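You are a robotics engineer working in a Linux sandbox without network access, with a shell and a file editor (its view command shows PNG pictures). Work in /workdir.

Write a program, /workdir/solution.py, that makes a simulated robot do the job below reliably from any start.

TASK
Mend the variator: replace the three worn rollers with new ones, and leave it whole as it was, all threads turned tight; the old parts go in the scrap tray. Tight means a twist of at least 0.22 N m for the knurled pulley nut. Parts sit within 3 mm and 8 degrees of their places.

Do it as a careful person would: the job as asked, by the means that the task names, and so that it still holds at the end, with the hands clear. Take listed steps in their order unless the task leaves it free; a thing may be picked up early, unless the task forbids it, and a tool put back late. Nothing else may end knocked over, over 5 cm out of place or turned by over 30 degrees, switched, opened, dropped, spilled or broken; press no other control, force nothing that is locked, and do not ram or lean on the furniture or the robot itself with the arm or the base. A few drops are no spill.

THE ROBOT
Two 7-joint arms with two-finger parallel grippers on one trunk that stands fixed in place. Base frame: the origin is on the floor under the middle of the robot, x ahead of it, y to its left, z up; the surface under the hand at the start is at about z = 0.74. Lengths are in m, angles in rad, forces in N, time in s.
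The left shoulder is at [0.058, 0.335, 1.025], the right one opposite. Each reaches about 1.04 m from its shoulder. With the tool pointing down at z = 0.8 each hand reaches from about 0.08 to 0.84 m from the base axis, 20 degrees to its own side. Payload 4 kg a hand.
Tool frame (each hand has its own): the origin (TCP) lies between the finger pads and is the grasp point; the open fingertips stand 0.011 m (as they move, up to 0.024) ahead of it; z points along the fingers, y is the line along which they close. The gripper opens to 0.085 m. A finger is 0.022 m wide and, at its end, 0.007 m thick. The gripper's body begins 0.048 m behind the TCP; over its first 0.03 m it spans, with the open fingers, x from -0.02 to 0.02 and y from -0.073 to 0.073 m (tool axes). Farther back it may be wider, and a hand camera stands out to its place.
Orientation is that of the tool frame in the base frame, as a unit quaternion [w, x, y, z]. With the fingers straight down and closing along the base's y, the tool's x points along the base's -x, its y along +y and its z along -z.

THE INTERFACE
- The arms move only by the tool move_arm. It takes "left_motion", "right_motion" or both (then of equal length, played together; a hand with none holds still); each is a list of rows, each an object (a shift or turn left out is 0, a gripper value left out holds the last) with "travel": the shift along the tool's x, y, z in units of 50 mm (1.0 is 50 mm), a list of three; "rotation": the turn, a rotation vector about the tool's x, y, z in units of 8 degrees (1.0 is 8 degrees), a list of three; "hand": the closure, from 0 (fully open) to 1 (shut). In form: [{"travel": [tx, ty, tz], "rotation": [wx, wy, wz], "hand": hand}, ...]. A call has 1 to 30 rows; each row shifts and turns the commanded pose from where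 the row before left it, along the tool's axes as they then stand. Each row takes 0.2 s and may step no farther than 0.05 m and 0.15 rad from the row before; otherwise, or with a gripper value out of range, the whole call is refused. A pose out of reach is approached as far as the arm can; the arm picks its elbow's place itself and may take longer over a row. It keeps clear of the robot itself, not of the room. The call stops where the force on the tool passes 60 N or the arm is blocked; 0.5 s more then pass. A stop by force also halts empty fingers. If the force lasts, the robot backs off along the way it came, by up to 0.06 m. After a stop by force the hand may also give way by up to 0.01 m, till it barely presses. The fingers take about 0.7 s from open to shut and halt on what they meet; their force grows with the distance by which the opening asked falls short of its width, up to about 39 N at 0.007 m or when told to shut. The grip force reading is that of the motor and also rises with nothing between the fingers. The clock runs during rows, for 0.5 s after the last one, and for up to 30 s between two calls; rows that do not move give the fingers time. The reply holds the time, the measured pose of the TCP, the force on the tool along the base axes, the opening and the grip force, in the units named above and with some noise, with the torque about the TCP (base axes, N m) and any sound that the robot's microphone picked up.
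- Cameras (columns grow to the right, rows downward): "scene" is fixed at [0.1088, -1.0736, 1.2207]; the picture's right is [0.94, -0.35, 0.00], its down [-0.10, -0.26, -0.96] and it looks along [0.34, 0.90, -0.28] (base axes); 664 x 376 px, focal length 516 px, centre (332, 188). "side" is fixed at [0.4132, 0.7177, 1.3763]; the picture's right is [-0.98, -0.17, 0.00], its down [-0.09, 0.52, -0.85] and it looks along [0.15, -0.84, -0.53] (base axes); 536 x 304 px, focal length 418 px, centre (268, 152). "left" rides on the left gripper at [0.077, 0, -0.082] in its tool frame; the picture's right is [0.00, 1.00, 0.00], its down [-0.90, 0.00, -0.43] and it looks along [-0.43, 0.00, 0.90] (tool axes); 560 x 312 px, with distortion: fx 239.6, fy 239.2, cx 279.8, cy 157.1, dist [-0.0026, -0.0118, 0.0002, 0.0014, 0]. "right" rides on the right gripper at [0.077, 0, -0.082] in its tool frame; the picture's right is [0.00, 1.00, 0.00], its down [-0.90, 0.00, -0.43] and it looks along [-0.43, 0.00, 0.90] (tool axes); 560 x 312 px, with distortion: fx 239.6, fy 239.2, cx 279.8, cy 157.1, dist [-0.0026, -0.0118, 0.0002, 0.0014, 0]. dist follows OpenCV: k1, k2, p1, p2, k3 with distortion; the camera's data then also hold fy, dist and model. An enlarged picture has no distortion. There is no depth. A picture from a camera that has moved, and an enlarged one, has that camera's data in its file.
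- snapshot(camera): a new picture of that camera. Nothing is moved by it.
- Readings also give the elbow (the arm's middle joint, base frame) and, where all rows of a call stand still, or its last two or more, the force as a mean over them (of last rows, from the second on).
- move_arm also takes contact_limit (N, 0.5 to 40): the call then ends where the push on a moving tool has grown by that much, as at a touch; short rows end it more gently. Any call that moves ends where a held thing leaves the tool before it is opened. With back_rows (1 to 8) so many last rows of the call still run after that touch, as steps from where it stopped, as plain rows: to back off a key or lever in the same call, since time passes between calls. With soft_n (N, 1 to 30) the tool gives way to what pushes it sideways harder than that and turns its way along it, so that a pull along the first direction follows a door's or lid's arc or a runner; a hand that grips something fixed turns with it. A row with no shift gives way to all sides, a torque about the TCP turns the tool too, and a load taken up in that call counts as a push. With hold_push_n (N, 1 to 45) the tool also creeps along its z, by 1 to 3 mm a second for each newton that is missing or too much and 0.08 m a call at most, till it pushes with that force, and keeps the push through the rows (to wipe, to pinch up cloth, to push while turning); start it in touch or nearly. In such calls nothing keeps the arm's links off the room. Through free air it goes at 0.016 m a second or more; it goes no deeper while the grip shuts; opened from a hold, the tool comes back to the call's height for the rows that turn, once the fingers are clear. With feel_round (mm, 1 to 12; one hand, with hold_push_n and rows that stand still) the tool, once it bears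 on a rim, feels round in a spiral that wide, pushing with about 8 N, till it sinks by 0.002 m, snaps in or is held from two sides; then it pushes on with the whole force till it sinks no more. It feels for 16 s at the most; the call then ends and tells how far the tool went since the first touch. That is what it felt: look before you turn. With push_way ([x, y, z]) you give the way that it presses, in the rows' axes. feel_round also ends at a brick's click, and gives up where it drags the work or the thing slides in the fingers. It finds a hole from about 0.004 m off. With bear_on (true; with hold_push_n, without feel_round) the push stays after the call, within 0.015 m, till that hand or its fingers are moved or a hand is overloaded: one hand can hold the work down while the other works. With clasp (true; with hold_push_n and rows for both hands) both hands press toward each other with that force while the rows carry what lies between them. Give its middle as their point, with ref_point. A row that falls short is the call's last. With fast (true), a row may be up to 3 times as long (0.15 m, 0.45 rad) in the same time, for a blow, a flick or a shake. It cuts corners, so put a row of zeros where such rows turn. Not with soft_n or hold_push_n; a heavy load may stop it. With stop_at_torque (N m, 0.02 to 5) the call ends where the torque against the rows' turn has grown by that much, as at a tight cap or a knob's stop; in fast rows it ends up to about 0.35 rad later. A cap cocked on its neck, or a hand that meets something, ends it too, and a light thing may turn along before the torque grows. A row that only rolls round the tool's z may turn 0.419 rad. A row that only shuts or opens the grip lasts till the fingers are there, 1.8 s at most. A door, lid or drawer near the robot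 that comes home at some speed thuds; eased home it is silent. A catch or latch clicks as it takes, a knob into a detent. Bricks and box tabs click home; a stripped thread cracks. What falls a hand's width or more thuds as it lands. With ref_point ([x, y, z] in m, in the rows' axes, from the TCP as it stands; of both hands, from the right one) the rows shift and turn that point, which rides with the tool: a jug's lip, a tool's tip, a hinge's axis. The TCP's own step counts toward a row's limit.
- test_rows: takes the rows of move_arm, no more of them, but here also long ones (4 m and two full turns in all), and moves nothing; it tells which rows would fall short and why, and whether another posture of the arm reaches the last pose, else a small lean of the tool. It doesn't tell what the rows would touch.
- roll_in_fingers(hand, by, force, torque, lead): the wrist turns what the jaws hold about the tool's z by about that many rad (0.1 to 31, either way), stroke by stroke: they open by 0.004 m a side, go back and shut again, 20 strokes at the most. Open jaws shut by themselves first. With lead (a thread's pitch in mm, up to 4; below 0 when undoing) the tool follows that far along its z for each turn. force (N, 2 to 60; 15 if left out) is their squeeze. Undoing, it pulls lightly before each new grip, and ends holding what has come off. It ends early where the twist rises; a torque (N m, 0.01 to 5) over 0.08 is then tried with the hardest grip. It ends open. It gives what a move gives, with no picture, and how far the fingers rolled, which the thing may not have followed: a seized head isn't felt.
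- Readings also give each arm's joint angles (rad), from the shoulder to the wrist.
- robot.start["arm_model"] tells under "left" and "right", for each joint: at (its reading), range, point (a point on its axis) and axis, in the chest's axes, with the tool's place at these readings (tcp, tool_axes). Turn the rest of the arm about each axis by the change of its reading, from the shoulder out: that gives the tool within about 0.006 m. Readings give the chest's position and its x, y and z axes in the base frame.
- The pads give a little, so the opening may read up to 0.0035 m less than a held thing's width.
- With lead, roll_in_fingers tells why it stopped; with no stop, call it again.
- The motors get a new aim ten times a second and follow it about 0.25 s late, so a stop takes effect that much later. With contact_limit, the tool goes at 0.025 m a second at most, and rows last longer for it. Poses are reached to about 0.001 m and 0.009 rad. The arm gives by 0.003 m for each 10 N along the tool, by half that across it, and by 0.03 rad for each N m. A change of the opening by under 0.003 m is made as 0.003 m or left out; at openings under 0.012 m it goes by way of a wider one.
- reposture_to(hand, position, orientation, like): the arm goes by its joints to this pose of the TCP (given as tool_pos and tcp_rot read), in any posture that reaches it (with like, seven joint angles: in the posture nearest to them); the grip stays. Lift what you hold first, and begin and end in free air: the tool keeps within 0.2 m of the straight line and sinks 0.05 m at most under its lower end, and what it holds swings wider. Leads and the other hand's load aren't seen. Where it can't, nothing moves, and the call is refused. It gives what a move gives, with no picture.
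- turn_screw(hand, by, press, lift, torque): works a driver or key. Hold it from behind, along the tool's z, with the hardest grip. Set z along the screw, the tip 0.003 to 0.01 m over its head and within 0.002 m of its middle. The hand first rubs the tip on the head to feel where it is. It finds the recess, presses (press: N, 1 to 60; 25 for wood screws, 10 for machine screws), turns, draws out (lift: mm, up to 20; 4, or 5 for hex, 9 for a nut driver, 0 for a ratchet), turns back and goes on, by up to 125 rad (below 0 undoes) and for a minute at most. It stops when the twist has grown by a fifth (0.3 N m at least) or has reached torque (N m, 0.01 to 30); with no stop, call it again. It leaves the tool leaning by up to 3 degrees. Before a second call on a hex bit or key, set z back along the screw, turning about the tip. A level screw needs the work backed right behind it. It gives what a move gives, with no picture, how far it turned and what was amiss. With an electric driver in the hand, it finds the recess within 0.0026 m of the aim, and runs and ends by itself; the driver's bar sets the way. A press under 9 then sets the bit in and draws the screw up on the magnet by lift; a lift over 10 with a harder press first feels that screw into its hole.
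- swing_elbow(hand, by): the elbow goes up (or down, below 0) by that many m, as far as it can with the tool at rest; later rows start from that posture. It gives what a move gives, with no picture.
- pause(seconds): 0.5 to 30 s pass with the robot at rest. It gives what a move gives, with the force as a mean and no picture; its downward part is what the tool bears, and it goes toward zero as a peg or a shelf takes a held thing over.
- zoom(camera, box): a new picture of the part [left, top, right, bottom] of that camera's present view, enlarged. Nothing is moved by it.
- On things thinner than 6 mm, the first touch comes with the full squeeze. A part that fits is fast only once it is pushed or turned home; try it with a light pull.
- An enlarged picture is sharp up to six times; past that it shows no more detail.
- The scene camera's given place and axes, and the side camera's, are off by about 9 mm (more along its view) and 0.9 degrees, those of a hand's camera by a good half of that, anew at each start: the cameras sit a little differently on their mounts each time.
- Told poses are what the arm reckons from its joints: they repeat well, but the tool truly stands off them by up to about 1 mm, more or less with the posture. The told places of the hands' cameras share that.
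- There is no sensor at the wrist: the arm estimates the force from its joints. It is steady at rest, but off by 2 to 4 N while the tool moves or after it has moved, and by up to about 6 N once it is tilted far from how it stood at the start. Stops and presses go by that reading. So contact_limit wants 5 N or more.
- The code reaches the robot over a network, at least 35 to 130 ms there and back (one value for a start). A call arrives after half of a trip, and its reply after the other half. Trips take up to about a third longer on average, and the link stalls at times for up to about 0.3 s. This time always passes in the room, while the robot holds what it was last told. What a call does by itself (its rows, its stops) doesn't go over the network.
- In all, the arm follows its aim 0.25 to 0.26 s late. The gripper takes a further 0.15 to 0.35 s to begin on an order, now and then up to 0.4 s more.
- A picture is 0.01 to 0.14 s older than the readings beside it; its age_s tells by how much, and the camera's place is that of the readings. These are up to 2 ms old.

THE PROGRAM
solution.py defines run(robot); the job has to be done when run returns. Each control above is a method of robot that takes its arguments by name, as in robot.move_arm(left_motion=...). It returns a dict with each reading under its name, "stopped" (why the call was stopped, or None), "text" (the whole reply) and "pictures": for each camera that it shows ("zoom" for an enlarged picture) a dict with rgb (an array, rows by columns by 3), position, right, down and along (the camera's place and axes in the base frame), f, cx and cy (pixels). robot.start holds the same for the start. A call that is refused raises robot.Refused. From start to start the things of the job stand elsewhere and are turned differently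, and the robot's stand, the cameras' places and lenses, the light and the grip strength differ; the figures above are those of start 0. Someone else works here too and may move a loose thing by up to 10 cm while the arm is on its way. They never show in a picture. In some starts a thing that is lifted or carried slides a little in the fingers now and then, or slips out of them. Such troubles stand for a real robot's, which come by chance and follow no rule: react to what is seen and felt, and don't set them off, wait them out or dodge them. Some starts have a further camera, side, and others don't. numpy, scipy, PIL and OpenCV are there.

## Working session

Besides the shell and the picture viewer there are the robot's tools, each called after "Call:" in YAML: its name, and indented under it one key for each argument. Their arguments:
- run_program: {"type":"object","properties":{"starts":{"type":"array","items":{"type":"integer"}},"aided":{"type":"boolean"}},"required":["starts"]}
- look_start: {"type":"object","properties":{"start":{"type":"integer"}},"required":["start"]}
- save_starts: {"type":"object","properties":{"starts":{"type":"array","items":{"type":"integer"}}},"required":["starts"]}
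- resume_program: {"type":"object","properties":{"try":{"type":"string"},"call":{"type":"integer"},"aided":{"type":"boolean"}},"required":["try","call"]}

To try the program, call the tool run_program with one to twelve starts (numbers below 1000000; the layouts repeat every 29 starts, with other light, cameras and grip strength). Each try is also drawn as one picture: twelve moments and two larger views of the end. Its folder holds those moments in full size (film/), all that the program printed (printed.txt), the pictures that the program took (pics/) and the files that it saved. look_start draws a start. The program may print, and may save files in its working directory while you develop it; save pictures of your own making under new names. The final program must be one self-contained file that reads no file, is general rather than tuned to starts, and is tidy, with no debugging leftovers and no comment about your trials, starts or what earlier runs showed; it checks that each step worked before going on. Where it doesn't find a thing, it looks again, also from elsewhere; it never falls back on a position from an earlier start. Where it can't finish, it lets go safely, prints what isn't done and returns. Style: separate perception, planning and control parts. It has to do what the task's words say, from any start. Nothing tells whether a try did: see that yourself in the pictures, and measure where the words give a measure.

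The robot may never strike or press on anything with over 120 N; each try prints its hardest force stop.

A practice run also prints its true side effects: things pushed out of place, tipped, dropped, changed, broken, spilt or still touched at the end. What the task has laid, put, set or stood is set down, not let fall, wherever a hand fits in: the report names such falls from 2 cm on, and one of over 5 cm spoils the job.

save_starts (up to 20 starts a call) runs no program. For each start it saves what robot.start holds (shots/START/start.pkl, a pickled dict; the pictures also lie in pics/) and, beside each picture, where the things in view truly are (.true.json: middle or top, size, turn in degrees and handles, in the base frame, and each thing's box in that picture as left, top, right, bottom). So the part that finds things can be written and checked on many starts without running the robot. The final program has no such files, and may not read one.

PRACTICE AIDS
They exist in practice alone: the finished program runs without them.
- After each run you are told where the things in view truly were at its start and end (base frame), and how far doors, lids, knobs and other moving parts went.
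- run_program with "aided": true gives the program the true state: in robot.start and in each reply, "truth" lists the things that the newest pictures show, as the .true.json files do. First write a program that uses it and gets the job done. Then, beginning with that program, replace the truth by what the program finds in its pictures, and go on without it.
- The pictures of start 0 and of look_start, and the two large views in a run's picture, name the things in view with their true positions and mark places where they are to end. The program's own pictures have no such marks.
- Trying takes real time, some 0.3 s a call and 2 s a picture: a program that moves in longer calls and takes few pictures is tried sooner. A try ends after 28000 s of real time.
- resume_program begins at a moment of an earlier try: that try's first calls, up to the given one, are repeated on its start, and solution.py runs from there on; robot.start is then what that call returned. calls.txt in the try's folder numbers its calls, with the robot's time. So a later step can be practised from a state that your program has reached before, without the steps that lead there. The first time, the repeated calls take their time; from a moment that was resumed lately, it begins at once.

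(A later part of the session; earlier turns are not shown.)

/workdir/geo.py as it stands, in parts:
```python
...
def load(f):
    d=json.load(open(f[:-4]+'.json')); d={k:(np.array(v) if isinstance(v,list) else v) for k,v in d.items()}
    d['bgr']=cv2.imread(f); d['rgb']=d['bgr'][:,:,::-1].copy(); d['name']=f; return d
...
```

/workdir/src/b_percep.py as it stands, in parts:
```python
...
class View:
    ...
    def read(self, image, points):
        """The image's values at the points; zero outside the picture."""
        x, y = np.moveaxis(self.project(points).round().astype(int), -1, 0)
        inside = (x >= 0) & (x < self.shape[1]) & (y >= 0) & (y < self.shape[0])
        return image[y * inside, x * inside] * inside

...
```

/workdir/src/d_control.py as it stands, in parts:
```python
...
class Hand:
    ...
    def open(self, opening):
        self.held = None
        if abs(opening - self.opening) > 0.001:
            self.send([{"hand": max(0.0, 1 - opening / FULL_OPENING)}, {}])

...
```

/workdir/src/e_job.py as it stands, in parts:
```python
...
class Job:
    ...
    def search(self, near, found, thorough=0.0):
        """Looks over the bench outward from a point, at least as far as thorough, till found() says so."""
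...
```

```bash
cd /workdir && grep -h -i "roll" runs/042_start11[1-4]/log.txt | grep -v -i roller | cut -c1-330 | head -40
```

```text
 116.5 #36      >> roll_in_fingers ['fingers rolled: -12.566', 'strokes: 5']
 189.6 #42      >> roll_in_fingers ['fingers rolled: -12.392', 'strokes: 5']
 263.5 #49      >> roll_in_fingers ['fingers rolled: -12.392', 'strokes: 5']
 313.1 #60      >> roll_in_fingers ['fingers rolled: -3.421', 'strokes: 4', 'stopped: the twist at the wrist rose to the torque asked for']
 715.7 #267     >> roll_in_fingers ['fingers rolled: 15.533', 'strokes: 6']
 791.1 #273     >> roll_in_fingers ['fingers rolled: 15.533', 'strokes: 6']
 846.0 #279     >> roll_in_fingers ['fingers rolled: 7.034', 'strokes: 5', 'stopped: the twist at the wrist rose to the torque asked for']
 866.2 #286     >> roll_in_fingers ['fingers rolled: 0.035', 'strokes: 2', 'stopped: the twist at the wrist rose to the torque asked for']
 120.5 #40      >> roll_in_fingers ['fingers rolled: -12.566', 'strokes: 5']
 195.8 #47      >> roll_in_fingers ['fingers rolled: -12.566', 'strokes: 5']
 269.6 #53      >> roll_in_fingers ['fingers rolled: -12.566', 'strokes: 5']
 668.7 #253     >> roll_in_fingers ['fingers rolled: 15.708', 'strokes: 6']
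 745.5 #259     >> roll_in_fingers ['fingers rolled: 15.708', 'strokes: 6']
 800.0 #266     >> roll_in_fingers ['fingers rolled: 6.51', 'strokes: 5', 'stopped: the twist at the wrist rose to the torque asked for']
 821.1 #273     >> roll_in_fingers ['fingers rolled: 0.017', 'strokes: 2', 'stopped: the twist at the wrist rose to the torque asked for']
 134.2 #37      >> roll_in_fingers ['fingers rolled: -15.708', 'strokes: 6']
 208.3 #43      >> roll_in_fingers ['fingers rolled: -12.566', 'strokes: 5']
 282.9 #49      >> roll_in_fingers ['fingers rolled: -12.566', 'strokes: 5']
 688.9 #251     >> roll_in_fingers ['fingers rolled: 15.708', 'strokes: 6']
 766.0 #257     >> roll_in_fingers ['fingers rolled: 15.708', 'strokes: 6']
 821.6 #264     >> roll_in_fingers ['fingers rolled: 6.528', 'strokes: 5', 'stopped: the twist at the wrist rose to the torque asked for']
 844.2 #270     >> roll_in_fingers ['fingers rolled: 0.593', 'strokes: 2', 'stopped: the twist at the wrist rose to the torque asked for']
 115.1 #36      >> roll_in_fingers ['fingers rolled: -12.566', 'strokes: 5']
 189.9 #43      >> roll_in_fingers ['fingers rolled: -12.566', 'strokes: 5']
 263.4 #49      >> roll_in_fingers ['fingers rolled: -12.566', 'strokes: 5']
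 793.7 #336     >> roll_in_fingers ['fingers rolled: 15.708', 'strokes: 6']
 872.1 #343     >> roll_in_fingers ['fingers rolled: 15.708', 'strokes: 6']
 926.1 #349     >> roll_in_fingers ['fingers rolled: 6.51', 'strokes: 5', 'stopped: the twist at the wrist rose to the torque asked for']
 946.8 #356     >> roll_in_fingers ['fingers rolled: 0.017', 'strokes: 2', 'stopped: the twist at the wrist rose to the torque asked for']
```

```bash
cd /workdir && cat mont.py; P=runs/044_start141/pics; python3 mont.py 3 0.9 $P/036_zoom.png $P/062_zoom.png $P/064_zoom.png $P/075_zoom.png $P/265_zoom.png $P/268_zoom.png $P/275_zoom.png $P/288_zoom.png $P/296_zoom.png $P/304_zoom.png $P/312_zoom.png $P/797_zoom.png; cat $P/312_zoom.json | head -50; sed -n 240,325p runs/044_start141/calls.txt | tr '\n' ';'
```

```text
import sys, cv2, numpy as np
def mont(files,out,cols=2,scale=1.0,label=True):
    ims=[cv2.imread(f) if isinstance(f,str) else f for f in files]
    ims=[cv2.resize(i,None,fx=scale,fy=scale,interpolation=cv2.INTER_CUBIC if scale>1 else cv2.INTER_AREA) for i in ims]
    h=max(i.shape[0] for i in ims); w=max(i.shape[1] for i in ims)
    rows=(len(ims)+cols-1)//cols
    M=np.zeros((rows*h,cols*w,3),np.uint8)
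    for k,i in enumerate(ims):
        y,x=(k//cols)*h,(k%cols)*w
        M[y:y+i.shape[0],x:x+i.shape[1]]=i
        if label and isinstance(files[k],str): cv2.putText(M,files[k].split('/')[-1][:-4],(x+3,y+12),0,0.4,(0,255,255),1)
    cv2.imwrite(out,M)
if __name__=='__main__':
    mont(sys.argv[3:],'/workdir/m.png',int(sys.argv[1]),float(sys.argv[2]))
{"position": [0.7328, 0.1379, 0.9831], "right": [-0.2839, -0.9588, -0.0003], "down": [-0.866, 0.2564, 0.4294], "along": [-0.4117, 0.1221, -0.9031], "f": 795.3, "cx": 283.2, "cy": 140.5, "age_s": 0.035}240 572.3 s zoom;241 573.3 s move_arm;242 576.9 s move_arm;243 576.9 s zoom;244 578.8 s move_arm;245 580.3 s move_arm;246 582.7 s move_arm;247 584.4 s move_arm;248 586.0 s move_arm;249 588.7 s move_arm;250 588.8 s zoom;251 590.7 s move_arm;252 592.3 s move_arm;253 594.4 s move_arm;254 595.4 s pause;255 597.0 s move_arm;256 598.0 s pause;257 602.7 s move_arm;258 603.7 s pause;259 605.1 s move_arm;260 606.4 s move_arm;261 607.3 s move_arm;262 607.4 s zoom;263 609.8 s move_arm;264 611.3 s move_arm;265 677.8 s roll_in_fingers;266 679.1 s move_arm;267 680.1 s move_arm;268 685.9 s move_arm;269 685.9 s zoom;270 688.3 s move_arm;271 689.8 s move_arm;272 757.0 s roll_in_fingers;273 758.4 s move_arm;274 759.3 s move_arm;275 765.1 s move_arm;276 765.1 s zoom;277 767.5 s move_arm;278 769.0 s move_arm;279 835.7 s roll_in_fingers;280 837.1 s move_arm;281 838.0 s move_arm;282 843.8 s move_arm;283 843.8 s zoom;284 846.2 s move_arm;285 847.8 s move_arm;286 914.4 s roll_in_fingers;287 915.8 s move_arm;288 916.7 s move_arm;289 922.5 s move_arm;290 922.5 s zoom;291 924.9 s move_arm;292 990.8 s roll_in_fingers;293 992.1 s move_arm;294 993.1 s move_arm;295 998.9 s move_arm;296 998.9 s zoom;297 1001.3 s move_arm;298 1067.4 s roll_in_fingers;299 1068.8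 s move_arm;300 1069.7 s move_arm;301 1075.5 s move_arm;302 1075.5 s zoom;303 1078.0 s move_arm;304 1144.4 s roll_in_fingers;305 1145.7 s move_arm;306 1146.6 s move_arm;307 1152.4 s move_arm;308 1152.5 s zoom;309 1154.9 s move_arm;310 1156.4 s move_arm;311 1223.3 s roll_in_fingers;312 1224.7 s move_arm;313 1225.6 s move_arm;314 1231.4 s move_arm;315 1231.4 s zoom;316 1233.8 s move_arm;317 1235.4 s move_arm;318 1301.2 s roll_in_fingers;319 1302.5 s move_arm;320 1304.5 s move_arm;321 1306.0 s move_arm;322 1314.8 s reposture_to;323 1315.8 s move_arm;324 1317.1 s move_arm;325 1317.2 s zoom;
```

View /workdir/m.png

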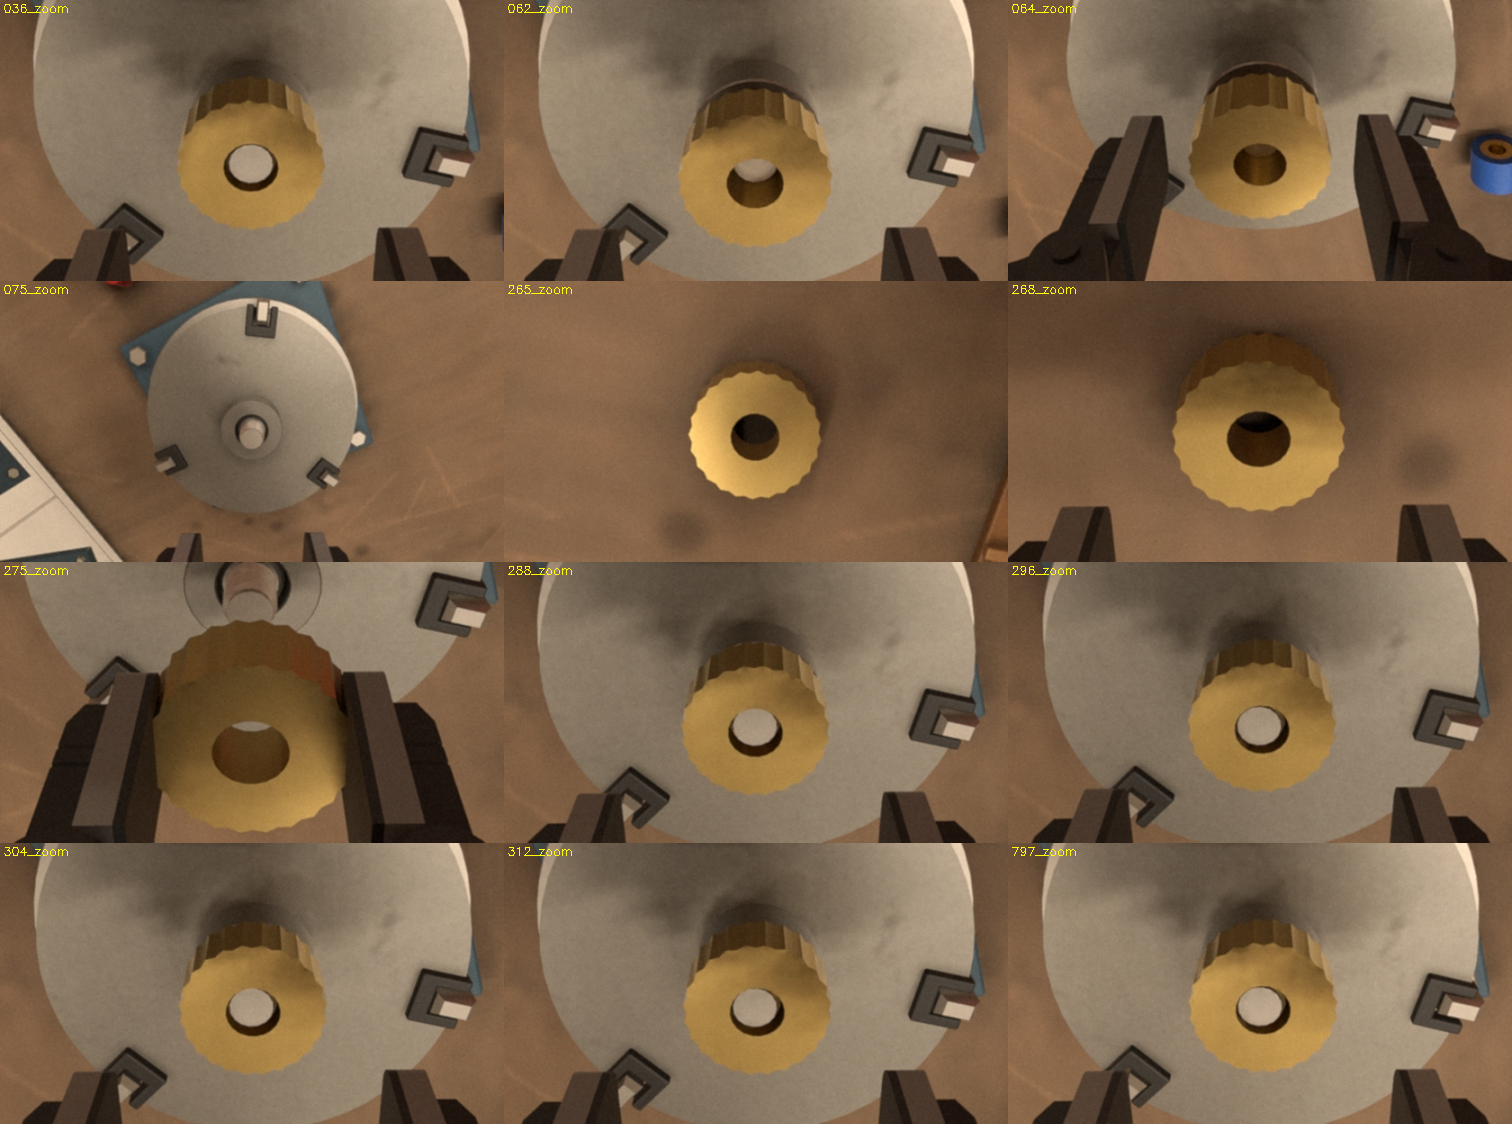

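```bash
cd /workdir && for f in runs/*/log.txt; do t=$(grep -h -E "(locate_held|locate|locate_again|on_axis).*nut" $f | grep -o "tilt [0-9.]*" | awk '{printf "%d\n",$2/30+0.5}' | uniq | tr '\n' ' '); if [ "$t" != "0 " ] && [ -n "$t" ]; then echo "$f: $t | $(tail -1 $f | cut -c1-60) | $(grep -c 'rose to the torque' $f)"; fi; done
```

```text
runs/023_start27/log.txt: 0 1 0  |  720.0 #360 END | 0
runs/025_start25/log.txt: 0 1 0  |  951.6 #365 END | 2
runs/025_start66/log.txt: 0 1 0  |  870.8 #310 END | 2
runs/025_start69/log.txt: 0 1 0  | 1005.9 #374 END | 2
runs/035_start84/log.txt: 0 3 1 0  |  938.7 #359 END | 2
```

```bash
cd /workdir && grep -l "nut slipped\|DROP nut" runs/*/log.txt | tr '\n' ' '; echo; python3 - <<'EOF'
import json,glob
f=sorted(glob.glob('shots/0/pics/*.true.json'))[0]
for t in json.load(open(f)) if isinstance(json.load(open(f)),list) else json.load(open(f)).get('things',[]):
    if 'nut' in t['name']: print(t)
EOF
```

```text
runs/016_start38/log.txt runs/016_start57/log.txt runs/017_start38/log.txt runs/022_start17/log.txt runs/022_start27/log.txt runs/022_start38/log.txt runs/022_start9/log.txt runs/023_start11/log.txt runs/023_start27/log.txt runs/023_start38/log.txt runs/025_start25/log.txt runs/025_start66/log.txt runs/025_start67/log.txt runs/025_start68/log.txt runs/025_start69/log.txt runs/025_start70/log.txt runs/025_start73/log.txt runs/025_start9/log.txt runs/027_start74/log.txt runs/030_start8/log.txt runs/034_start8/log.txt runs/035_start81/log.txt runs/035_start84/log.txt 
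{'name': 'knurled pulley nut', 'centre': [0.66, 0.06, 0.838], 'size': [0.034, 0.034, 0.014], 'yaw': -90.0, 'tilt': 0, 'foot_top_z': [0.831, 0.845]}
```

```bash
cd /workdir && grep -h -E "match_plate|locate " runs/03[0-9]*/log.txt | grep -E "\-0\.9|\-1\." | grep plate | grep TRUE | cut -c1-300 | head -8; echo; grep -E "nut" runs/035_start84/log.txt | grep -E "TRUE|TROUBLE" | cut -c1-260 | head -40
```

```text
 334.1 #84   match_plate [V82, V84] [0.6097 0.1103 0.8135] 0.0850 [-0.045 -0.03  -0.015  0.     0.015  0.03 ] -> P(0.6098,0.1096,0.8142|y-1.0 zaxis[0.002 0.001 1.   ]) agree 0.89 TRUE err_mm [-0.2 -0.4  0.7] yaw -91.0 tilt 0 (1.3s)
 460.0 #164      match_plate [V164] [0.4026 0.0193 0.7395] 0.0500 [0.    0.025 0.05  0.075] -> P(0.4027,0.0242,0.7382|y1.7 zaxis[0.003 0.003 1.   ]) agree 1.00 TRUE err_mm [-2.3  0.2 -1.3] yaw -88.0 tilt 0 (1.0s)
 511.6 #198      match_plate [V198] [0.4025 0.0189 0.7395] 0.0500 [0.    0.025 0.05  0.075] -> P(0.4025,0.0239,0.7382|y2.7 zaxis[0.004 0.003 1.   ]) agree 1.00 TRUE err_mm [-2.5 -0.1 -1.3] yaw -87.0 tilt 0 (0.9s)
 350.9 #95   match_plate [V93, V95] [0.6097 0.1101 0.8136] 0.0850 [-0.045 -0.03  -0.015  0.     0.015  0.03 ] -> P(0.6100,0.1099,0.8135|y0.4 zaxis[ 0.    -0.002  1.   ]) agree 0.92 TRUE err_mm [-1.  -0.1 -0. ] yaw -89.0 tilt 0 (1.5s)
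 400.6 #125      match_plate [V125] [0.4894 0.0992 0.7396] 0.0500 [0.    0.025 0.05  0.075] -> P(0.4928,0.1041,0.7505|y32.6 zaxis[-0.101  0.182  0.978]) agree 0.99 TRUE err_mm [-0.2 -1.9 -1. ] yaw -57.0 tilt 12 (1.2s)
 409.8 #132     match_plate [V130, V132] [0.4928 0.1041 0.7505] 0.0250 [-0.024 -0.012  0.     0.012  0.024] -> P(0.4929,0.1044,0.7518|y32.6 zaxis[-0.101  0.183  0.978]) agree 1.00 TRUE err_mm [-0.1 -1.6  0.3] yaw -57.0 tilt 12 (1.5s)
 409.8 #132    locate plate:P(0.4928,0.1041,0.7505|y32.6 zaxis[-0.101  0.182  0.978]) [V130, V132] 0.7396 -> P(0.4929,0.1044,0.7518|y32.6 zaxis[-0.101  0.183  0.978]) TRUE err_mm [-0.1 -1.6  0.3] yaw -57.0 tilt 12 (1.6s)
 459.7 #163      match_plate [V163] [0.5012 0.1069 0.7396] 0.0500 [0.    0.025 0.05  0.075] -> P(0.5035,0.1084,0.7723|y147.6 zaxis[ 0.568  0.075 -0.819]) agree 0.97 TRUE err_mm [-4.5 -1.6 13.8] yaw -112.0 tilt 146 (1.0s)

  59.7 #31    on_axis V31 nut P(0.6599,0.1601,0.8310|y0.4) -> P(0.6599,0.1601,0.8310|y0.4) agree 0.88 TRUE err_mm [-0.1  0.1 -0. ] yaw -90.0 tilt 0 (0.1s)
  61.9 #34    on_axis V34 nut P(0.6599,0.1601,0.8310|y0.4) -> P(0.6599,0.1601,0.8316|y0.4) agree 0.82 TRUE err_mm [-0.1  0.1  0.6] yaw -90.0 tilt 0 (0.1s)
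 136.7 #41    on_axis V41 nut P(0.6599,0.1601,0.8310|y0.4) -> P(0.6599,0.1601,0.8336|y0.4) agree 0.95 TRUE err_mm [-0.1  0.1  0.6] yaw -84.0 tilt 0 (0.1s)
 210.1 #47    on_axis V47 nut P(0.6599,0.1601,0.8310|y0.4) -> P(0.6599,0.1601,0.8364|y0.4) agree 0.82 TRUE err_mm [-0.1  0.1  0.4] yaw -83.0 tilt 0 (0.1s)
 283.1 #53    on_axis V53 nut P(0.6599,0.1601,0.8310|y0.4) -> P(0.6599,0.1601,0.8381|y0.4) agree 0.90 TRUE err_mm [-0.1  0.1  0.1] yaw -84.0 tilt 0 (0.1s)
 287.2 #56    on_axis V56 nut P(0.6599,0.1601,0.8310|y0.4) -> P(0.6599,0.1601,0.8389|y0.4) agree 0.69 TRUE err_mm [-0.1  0.1  0.9] yaw -84.0 tilt 0 (0.1s)
 296.7 #62     !! TROUBLE travel the nut slipped out of the fingers 
 590.5 #246    locate nut:P(0.7174,0.2850,0.7400|y0.0) [V244, V246] 0.7400 -> P(0.7197,0.2928,0.7568|y-91.0 zaxis[-0.018 -1.     0.   ]) TRUE err_mm [-0.3  7.8  7.8] yaw -1.0 tilt 90 (0.9s)
 594.8 #249     locate_again nut:P(0.7195,0.2788,0.7568|y89.0 zaxis[ 0.018  1.    -0.   ]) V249 -> P(0.7196,0.2795,0.7563|y178.5 zaxis[ 0.024  1.    -0.   ]) TRUE err_mm [-0.4 -5.5  7.3] yaw -1.0 tilt 90 (0.1s)
 608.2 #256    locate_held nut:P(-0.0045,-0.0002,0.0237|y179.6 zaxis[ 0.765 -0.    -0.644]) V256 -> P(-0.0045,-0.0000,0.0262|y179.7 zaxis[ 0.676 -0.    -0.737]) TRUE err_mm [-2.6 -1.  -0.8] yaw 5.0 tilt 30 (0.1s)
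 626.5 #269    locate nut:P(0.5130,0.1822,0.7400|y-148.6) [V267, V269] 0.7400 -> P(0.5124,0.1817,0.7396|y-148.6) TRUE err_mm [ 0.4  0.7 -0.4] yaw 8.0 tilt 0 (0.1s)
 628.4 #271    locate_again nut:P(0.5124,0.1817,0.7396|y-148.6) V271 -> P(0.5116,0.1813,0.7396|y-148.6) TRUE err_mm [-0.4  0.3 -0.4] yaw 8.0 tilt 0 (0.1s)
 638.5 #277    locate_held nut:P(-0.0002,0.0000,0.0266|y133.6 zaxis[ 0.006 -0.003 -1.   ]) V277 -> P(-0.0020,0.0001,0.0269|y133.5 zaxis[ 0.051 -0.003 -0.999]) TRUE err_mm [-1.9  0.5 -1.2] yaw 7.0 tilt 0 (0.1s)
 661.4 #289   on_axis V289 nut P(0.6599,0.1601,0.8310|y0.4) -> P(0.6599,0.1601,0.8387|y0.4) agree 0.85 TRUE err_mm [-0.1  0.1  0.7] yaw 7.0 tilt 0 (0.1s)
 739.7 #296   on_axis V296 nut P(0.6599,0.1601,0.8310|y0.4) -> P(0.6599,0.1601,0.8359|y0.4) agree 0.89 TRUE err_mm [-0.1  0.1  0.9] yaw -173.0 tilt 0 (0.1s)
 816.8 #302   on_axis V302 nut P(0.6599,0.1601,0.8310|y0.4) -> P(0.6599,0.1601,0.8325|y0.4) agree 0.99 TRUE err_mm [-0.1  0.1  0.5] yaw 6.0 tilt 0 (0.1s)
 865.2 #308   on_axis V308 nut P(0.6599,0.1601,0.8310|y0.4) -> P(0.6599,0.1601,0.8311|y0.4) agree 0.76 TRUE err_mm [-0.1  0.1  0.1] yaw -8.0 tilt 0 (0.1s)
 870.9 #313  on_axis V313 nut P(0.6599,0.1601,0.8310|y0.4) -> P(0.6599,0.1601,0.8310|y0.4) agree 0.81 TRUE err_mm [-0.1  0.1 -0. ] yaw -8.0 tilt 0 (0.1s)grep: warning: stray \ before -
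```

```bash
cd /workdir && python3 - <<'EOF'
import glob,re
n=0;k=0
for f in sorted(glob.glob('runs/0[2-4]*/log.txt')):
    L=open(f).read().split('\n')
    for i,l in enumerate(L):
        if re.search(r'#\d+\s+start_nut',l):
            n+=1
            j=i+1
            while j<len(L) and 'on_axis' not in L[j] and j<i+40: j+=1
            blk=L[i:j+1]
            if any('feel_in' in b for b in blk):
                k+=1
                print(f)
                for b in blk:
                    if re.search('feel_in|on_axis|locate_held|touch|TROUBLE|felt|sank',b): print('   ',re.sub(r'\s+',' ',b)[-210:])
print(n,k)
EOF
```

```text
runs/022_start17/log.txt
    1144.0 #587 locate_held nut:P(0.0000,0.0011,0.0258|y-29.5 zaxis[-0. 0.006 -1. ]) V587 -> P(0.0033,0.0000,0.0225|y-29.6 zaxis[ 0.074 0.006 -0.997]) TRUE err_mm [ 1. -0.8 3.9] yaw 95.0 tilt 7 (0.1s)
    1150.8 #591 touch left P(0.6549,0.1609,0.8601|y-16.7 zaxis[ 0.069 -0.027 -0.997]) -> False err_mm [ 2.3 0. -4.7] F[6.0, 0.0, 4.0] (0.0s)
    1167.6 #592 >> move_arm ['the left tool went since the first touch: [0.0007, 0.0, -0.0006]']
    1167.6 #592 feel_in left at P(0.6574,0.1603,0.8641|y-17.6 zaxis[ 0.048 -0.03 -0.998]) tw3.17/3.10 o0.0313 F[-9.4, 4.4, 5.5] (0.0s)
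     move_arm ['the left tool went since the first touch: [-0.0008, 0.0001, -0.0003]', 'stopped in row 3 (left hand): it sank and bears again, or is held from two sides; the commanded pose is now the measured one']
    1175.1 #594 feel_in left at P(0.6565,0.1603,0.8639|y-17.7 zaxis[ 0.084 -0.031 -0.996]) tw3.18/3.11 o0.0313 F[2.5, 1.6, -1.9] (0.0s)
    1179.0 #598 on_axis V598 nut P(0.6597,0.1593,0.8319|y-0.0) -> P(0.6597,0.1593,0.8398|y-0.0) agree 0.91 TRUE err_mm [-0.3 -0.7 1.8] yaw 95.0 tilt 0 (0.1s)
runs/022_start9/log.txt
     752.4 #354 locate_held nut:P(0.0003,-0.0009,0.0261|y-14.9 zaxis[ 0.004 -0.003 -1. ]) V354 -> P(-0.0012,0.0001,0.0267|y-14.9 zaxis[ 0.033 -0.003 -0.999]) TRUE err_mm [-1.5 1.1 0.2] yaw -138.0 tilt 0 (0.1s)
     761.3 #359 touch left P(0.6102,0.0602,0.8642|y-26.7 zaxis[ 0.031 -0.012 -0.999]) -> True err_mm [ 0.1 -0.3 -5.6] F[0.3, 1.0, 1.6] (0.0s)
    move_arm ['the left tool went since the first touch: [-0.0012, -0.0001, -0.0047]', 'stopped in row 3 (left hand): it sank and bears again, or is held from two sides; the commanded pose is now the measured one']
     770.2 #361 feel_in left at P(0.6092,0.0606,0.8649|y-26.4 zaxis[ 0.037 -0.019 -0.999]) tw2.99/3.14 o0.0316 F[0.0, 2.4, 0.8] (0.0s)
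     774.9 #365 on_axis V365 nut P(0.6100,0.0603,0.8315|y0.0) -> P(0.6100,0.0603,0.8392|y0.0) agree 0.97 TRUE err_mm [-0. 0.3 1.2] yaw -138.0 tilt 0 (0.1s)
runs/024_start14/log.txt
     907.1 #425 locate_held nut:P(-0.0003,-0.0003,0.0259|y134.7 zaxis[ 0.006 -0.003 -1. ]) V425 -> P(-0.0012,-0.0001,0.0255|y134.6 zaxis[ 0.05 -0.003 -0.999]) TRUE err_mm [-0.8 0.6 -0.2] yaw -72.0 tilt 0 (0.0s)
     913.4 #429 touch left P(0.6603,0.1099,0.8624|y-19.7 zaxis[ 0.048 -0.014 -0.999]) -> True err_mm [-0. 0.2 -5.1] F[-4.3, 2.5, 4.9] (0.0s)
    > move_arm ['the left tool went since the first touch: [0.0004, 0.0002, -0.0042]', 'stopped in row 3 (left hand): it sank and bears again, or is held from two sides; the commanded pose is now the measured one']
     920.2 #431 feel_in left at P(0.6605,0.1101,0.8631|y-19.7 zaxis[ 0.031 -0.011 -0.999]) tw3.23/3.15 o0.0316 F[-2.3, 1.6, -0.1] (0.0s)
     923.8 #435 on_axis V435 nut P(0.6604,0.1100,0.8309|y0.1) -> P(0.6604,0.1100,0.8386|y0.1) agree 0.97 TRUE err_mm [0.4 0. 0.6] yaw -87.0 tilt 0 (0.1s)
runs/024_start27/log.txt
    1188.2 #586 locate_held nut:P(-0.0001,0.0006,0.0268|y0.2 zaxis[-0. 0.002 -1. ]) V586 -> P(-0.0023,-0.0000,0.0276|y0.2 zaxis[ 0.053 0.002 -0.999]) TRUE err_mm [-2.7 -0.2 -1.4] yaw -99.0 tilt 0 (0.0s)
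    1192.2 #588 touch left P(0.6599,0.1594,0.8641|y-16.4 zaxis[ 0.05 -0.017 -0.999]) -> False err_mm [ 0.2 -0.2 -4.7] F[-2.4, -0.7, 7.0] (0.0s)
     move_arm ['the left tool went since the first touch: [-0.0018, 0.0001, -0.0052]', 'stopped in row 3 (left hand): it sank and bears again, or is held from two sides; the commanded pose is now the measured one']
    1197.4 #590 feel_in left at P(0.6580,0.1598,0.8637|y-16.5 zaxis[ 0.065 -0.013 -0.998]) tw3.23/3.14 o0.0337 F[-0.4, -2.0, 0.6] (0.0s)
    1201.0 #594 on_axis V594 nut P(0.6592,0.1596,0.8304|y0.2) -> P(0.6592,0.1596,0.8376|y0.2) agree 0.97 TRUE err_mm [-0.8 -0.4 -0.4] yaw -97.0 tilt 0 (0.1s)
runs/025_start65/log.txt
     614.0 #265 locate_held nut:P(0.0001,0.0000,0.0262|y-0.6 zaxis[ 0.004 0.004 -1. ]) V265 -> P(-0.0017,-0.0001,0.0268|y-0.6 zaxis[ 0.051 0.004 -0.999]) TRUE err_mm [-2. 2. -0.6] yaw -99.0 tilt 0 (0.1s)
     617.9 #267 touch left P(0.6606,0.1612,0.8643|y-15.9 zaxis[ 0.048 -0.018 -0.999]) -> False err_mm [ 0.7 -0. -4.8] F[-2.7, 0.7, 3.2] (0.0s)
     move_arm ['the left tool went since the first touch: [-0.0032, 0.0004, -0.0054]', 'stopped in row 3 (left hand): it sank and bears again, or is held from two sides; the commanded pose is now the measured one']
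     623.6 #269 feel_in left at P(0.6577,0.1616,0.8636|y-16.6 zaxis[ 0.07 -0.018 -0.997]) tw3.16/3.14 o0.0328 F[0.2, -0.8, -1.4] (0.0s)
     627.4 #273 on_axis V273 nut P(0.6603,0.1612,0.8314|y0.2) -> P(0.6603,0.1612,0.8390|y0.2) agree 0.99 TRUE err_mm [0.3 1.2 1. ] yaw -93.0 tilt 0 (0.1s)
runs/025_start70/log.txt
     765.3 #326 !! TROUBLE travel the nut slipped out of the fingers 
     784.1 #341 touch left P(0.5562,0.0106,0.8418|y-30.0) 0.0030 -> False err_mm [0.7 0.6 0. ] F[1.8, -0.1, 1.9] (0.0s)
     788.9 #345 locate_held nut:P(-0.0007,-0.0004,0.0264|y-31.0 zaxis[ 0.001 -0.004 -1. ]) V345 -> P(0.0014,0.0001,0.0236|y-31.0 zaxis[-0.028 -0.004 -1. ]) TRUE err_mm [ 1.4 -0.7 2.3] yaw 81.0 tilt 0 (0.0s)
     796.9 #350 touch left P(0.6088,0.0112,0.8600|y-30.6 zaxis[-0.022 0.018 -1. ]) -> True err_mm [-0.1 0.1 -7.9] F[1.2, -0.9, 1.9] (0.0s)
     move_arm ['the left tool went since the first touch: [0.0014, -0.0007, -0.0047]', 'stopped in row 3 (left hand): it sank and bears again, or is held from two sides; the commanded pose is now the measured one']
     804.3 #352 feel_in left at P(0.6102,0.0104,0.8633|y-30.6 zaxis[-0.026 0.018 -0.999]) tw3.13/3.14 o0.0316 F[0.9, 0.1, 2.4] (0.0s)
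runs/025_start70/log.txt
     788.9 #345 locate_held nut:P(-0.0007,-0.0004,0.0264|y-31.0 zaxis[ 0.001 -0.004 -1. ]) V345 -> P(0.0014,0.0001,0.0236|y-31.0 zaxis[-0.028 -0.004 -1. ]) TRUE err_mm [ 1.4 -0.7 2.3] yaw 81.0 tilt 0 (0.0s)
     796.9 #350 touch left P(0.6088,0.0112,0.8600|y-30.6 zaxis[-0.022 0.018 -1. ]) -> True err_mm [-0.1 0.1 -7.9] F[1.2, -0.9, 1.9] (0.0s)
     move_arm ['the left tool went since the first touch: [0.0014, -0.0007, -0.0047]', 'stopped in row 3 (left hand): it sank and bears again, or is held from two sides; the commanded pose is now the measured one']
     804.3 #352 feel_in left at P(0.6102,0.0104,0.8633|y-30.6 zaxis[-0.026 0.018 -0.999]) tw3.13/3.14 o0.0316 F[0.9, 0.1, 2.4] (0.0s)
     808.4 #356 on_axis V356 nut P(0.6094,0.0108,0.8304|y0.0) -> P(0.6094,0.0108,0.8374|y0.0) agree 0.90 TRUE err_mm [-0.6 0.8 -0.6] yaw 82.0 tilt 0 (0.1s)
runs/027_start74/log.txt
     800.8 #343 locate_held nut:P(0.0001,0.0004,0.0263|y-14.9 zaxis[ 0.006 -0.001 -1. ]) V343 -> P(-0.0012,0.0000,0.0269|y-15.0 zaxis[ 0.056 -0.001 -0.998]) TRUE err_mm [-2.8 0.5 -2.2] yaw 107.0 tilt 0 (0.0s)
     807.4 #347 touch left P(0.6589,0.1109,0.8630|y-20.6 zaxis[ 0.052 -0.019 -0.998]) -> False err_mm [ 0.9 0.5 -4.7] F[-1.9, 0.3, 4.4] (0.0s)
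     move_arm ['the left tool went since the first touch: [-0.0024, 0.0006, -0.0061]', 'stopped in row 3 (left hand): it sank and bears again, or is held from two sides; the commanded pose is now the measured one']
     812.9 #349 feel_in left at P(0.6570,0.1111,0.8617|y-20.2 zaxis[ 0.072 -0.019 -0.997]) tw3.28/3.16 o0.0311 F[-0.1, -0.5, -0.4] (0.0s)
     816.5 #353 on_axis V353 nut P(0.6591,0.1108,0.8301|y0.5) -> P(0.6591,0.1108,0.8376|y0.5) agree 0.79 TRUE err_mm [-0.9 0.8 -0.4] yaw 92.0 tilt 0 (0.1s)
runs/035_start84/log.txt
     638.5 #277 locate_held nut:P(-0.0002,0.0000,0.0266|y133.6 zaxis[ 0.006 -0.003 -1. ]) V277 -> P(-0.0020,0.0001,0.0269|y133.5 zaxis[ 0.051 -0.003 -0.999]) TRUE err_mm [-1.9 0.5 -1.2] yaw 7.0 tilt 0 (0.1s)
     648.4 #283 touch left P(0.6604,0.1599,0.8640|y-16.0 zaxis[ 0.049 -0.011 -0.999]) -> True err_mm [ 0.1 -0.1 -5. ] F[2.5, 0.5, -1.5] (0.0s)
     move_arm ['the left tool went since the first touch: [-0.0018, 0.0005, -0.0049]', 'stopped in row 3 (left hand): it sank and bears again, or is held from two sides; the commanded pose is now the measured one']
     657.6 #285 feel_in left at P(0.6587,0.1606,0.8641|y-15.9 zaxis[ 0.045 -0.01 -0.999]) tw3.17/3.15 o0.0316 F[2.8, 2.1, -1.1] (0.0s)
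     661.4 #289 on_axis V289 nut P(0.6599,0.1601,0.8310|y0.4) -> P(0.6599,0.1601,0.8387|y0.4) agree 0.85 TRUE err_mm [-0.1 0.1 0.7] yaw 7.0 tilt 0 (0.1s)
runs/040_start94/log.txt
     585.2 #246 locate_held nut:P(-0.0004,-0.0003,0.0271|y-0.1 zaxis[ 0.002 0.006 -1. ]) V246 -> P(-0.0016,-0.0000,0.0277|y-0.1 zaxis[ 0.035 0.006 -0.999]) TRUE err_mm [-1.3 1. 0.1] yaw -100.0 tilt 0 (0.1s)
     593.0 #251 touch left P(0.6613,0.1611,0.8652|y-15.9 zaxis[ 0.032 -0.016 -0.999]) -> True err_mm [ 0.7 -0.5 -5. ] F[0.3, -0.4, 3.2] (0.0s)
    move_arm ['the left tool went since the first touch: [-0.0022, -0.0001, -0.0052]', 'stopped in row 3 (left hand): it sank and bears again, or is held from two sides; the commanded pose is now the measured one']
     603.9 #253 feel_in left at P(0.6595,0.1612,0.8652|y-18.0 zaxis[ 0.054 -0.015 -0.998]) tw3.13/3.11 o0.0329 F[0.6, 1.3, 2.5] (0.0s)
     607.5 #257 on_axis V257 nut P(0.6606,0.1611,0.8315|y-0.0) -> P(0.6606,0.1611,0.8391|y-0.0) agree 1.00 TRUE err_mm [0.6 1.1 1.1] yaw -95.0 tilt 0 (0.1s)
runs/041_start101/log.txt
     603.7 #252 locate_held nut:P(0.0005,0.0001,0.0266|y164.8) V252 -> P(-0.0023,0.0001,0.0279|y164.8 zaxis[ 0.046 -0. -0.999]) TRUE err_mm [-2. 0.2 -1.5] yaw -88.0 tilt 0 (0.1s)
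     611.6 #257 touch left P(0.6607,0.1099,0.8644|y-20.1 zaxis[ 0.043 -0.016 -0.999]) -> False err_mm [-0.1 0.1 -4.5] F[-1.4, 2.0, 6.9] (0.0s)
     move_arm ['the left tool went since the first touch: [-0.0019, 0.0006, -0.0049]', 'stopped in row 3 (left hand): it sank and bears again, or is held from two sides; the commanded pose is now the measured one']
     620.2 #259 feel_in left at P(0.6586,0.1104,0.8641|y-20.0 zaxis[ 0.051 -0.013 -0.999]) tw3.13/3.16 o0.0312 F[0.4, 0.6, 1.3] (0.0s)
     623.9 #263 on_axis V263 nut P(0.6597,0.1101,0.8305|y0.1) -> P(0.6597,0.1101,0.8376|y0.1) agree 0.94 TRUE err_mm [-0.3 0.1 -0.4] yaw -88.0 tilt 0 (0.1s)
92 11
```

```bash
cd /workdir && python3 - <<'EOF'
import glob,cv2,numpy as np
from mont import mont
def nutpics(d):
    out=[]
    for f in sorted(glob.glob(f'runs/{d}/pics/*_zoom.png')):
        n=int(f.split('/')[-1][:3])
        im=cv2.imread(f).astype(float)+4
        m=(np.log(im[...,0]/im[...,1])<-0.55)
        if 200<n<300 and m.mean()>0.03: out.append(f)
    return out
for d in ('044_start141','044_start136','044_start145'):
    print(d,[f[-12:-9] for f in nutpics(d)])
EOF
for d in 044_start136 044_start145; do tail -60 runs/$d/calls.txt | head -32 | tr '\n' ';'; echo; ls runs/$d/pics | grep png | tail -14 | tr '\n' ' '; echo; done
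```

```text
044_start141 ['225', '226', '232', '234', '263', '265', '268', '275', '288', '296']
044_start136 ['202', '224', '225', '232', '234', '261', '263', '267', '273', '279', '286', '294']
044_start145 ['216', '237', '238', '246', '248', '280', '288']
219 549.9 s move_arm;220 552.3 s move_arm;221 553.9 s move_arm;222 555.4 s move_arm;223 559.4 s move_arm;224 559.4 s zoom;225 561.0 s move_arm;226 566.4 s move_arm;227 568.2 s move_arm;228 570.2 s move_arm;229 571.6 s move_arm;230 571.6 s zoom;231 573.2 s move_arm;232 575.1 s move_arm;233 575.2 s zoom;234 576.3 s move_arm;235 576.4 s zoom;236 580.0 s move_arm;237 580.0 s zoom;238 581.1 s move_arm;239 584.5 s move_arm;240 584.6 s zoom;241 586.5 s move_arm;242 588.9 s move_arm;243 590.6 s move_arm;244 592.2 s move_arm;245 595.1 s move_arm;246 595.1 s zoom;247 597.2 s move_arm;248 599.1 s move_arm;249 600.9 s move_arm;250 602.3 s move_arm;
241_zoom.png 243_zoom.png 250_zoom.png 256_zoom.png 259_zoom.png 261_zoom.png 263_zoom.png 267_zoom.png 273_zoom.png 279_zoom.png 286_zoom.png 294_zoom.png 301_zoom.png 307_zoom.png 
234 614.8 s move_arm;235 617.2 s move_arm;236 618.8 s move_arm;237 620.4 s move_arm;238 624.2 s move_arm;239 624.3 s zoom;240 626.1 s move_arm;241 631.8 s move_arm;242 633.2 s move_arm;243 635.2 s move_arm;244 636.4 s move_arm;245 636.5 s zoom;246 638.1 s move_arm;247 640.1 s move_arm;248 640.2 s zoom;249 641.3 s move_arm;250 641.4 s zoom;251 645.0 s move_arm;252 645.1 s zoom;253 648.7 s move_arm;254 648.8 s zoom;255 650.7 s move_arm;256 652.3 s move_arm;257 654.7 s move_arm;258 656.5 s move_arm;259 658.1 s move_arm;260 661.0 s move_arm;261 661.1 s zoom;262 663.0 s move_arm;263 664.4 s move_arm;264 666.4 s move_arm;265 667.8 s move_arm;
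255_zoom.png 257_zoom.png 265_zoom.png 271_zoom.png 274_zoom.png 276_zoom.png 278_zoom.png 280_zoom.png 288_zoom.png 295_zoom.png 302_zoom.png 310_zoom.png 317_zoom.png 322_zoom.png 
```

```bash
cd /workdir && A=runs/044_start141/pics; B=runs/044_start136/pics; C=runs/044_start145/pics; python3 mont.py 3 0.95 $A/263_zoom.png $A/268_zoom.png $A/275_zoom.png $B/263_zoom.png $B/267_zoom.png $B/273_zoom.png $C/276_zoom.png $C/280_zoom.png $C/288_zoom.png
```

```text
(no output)
```

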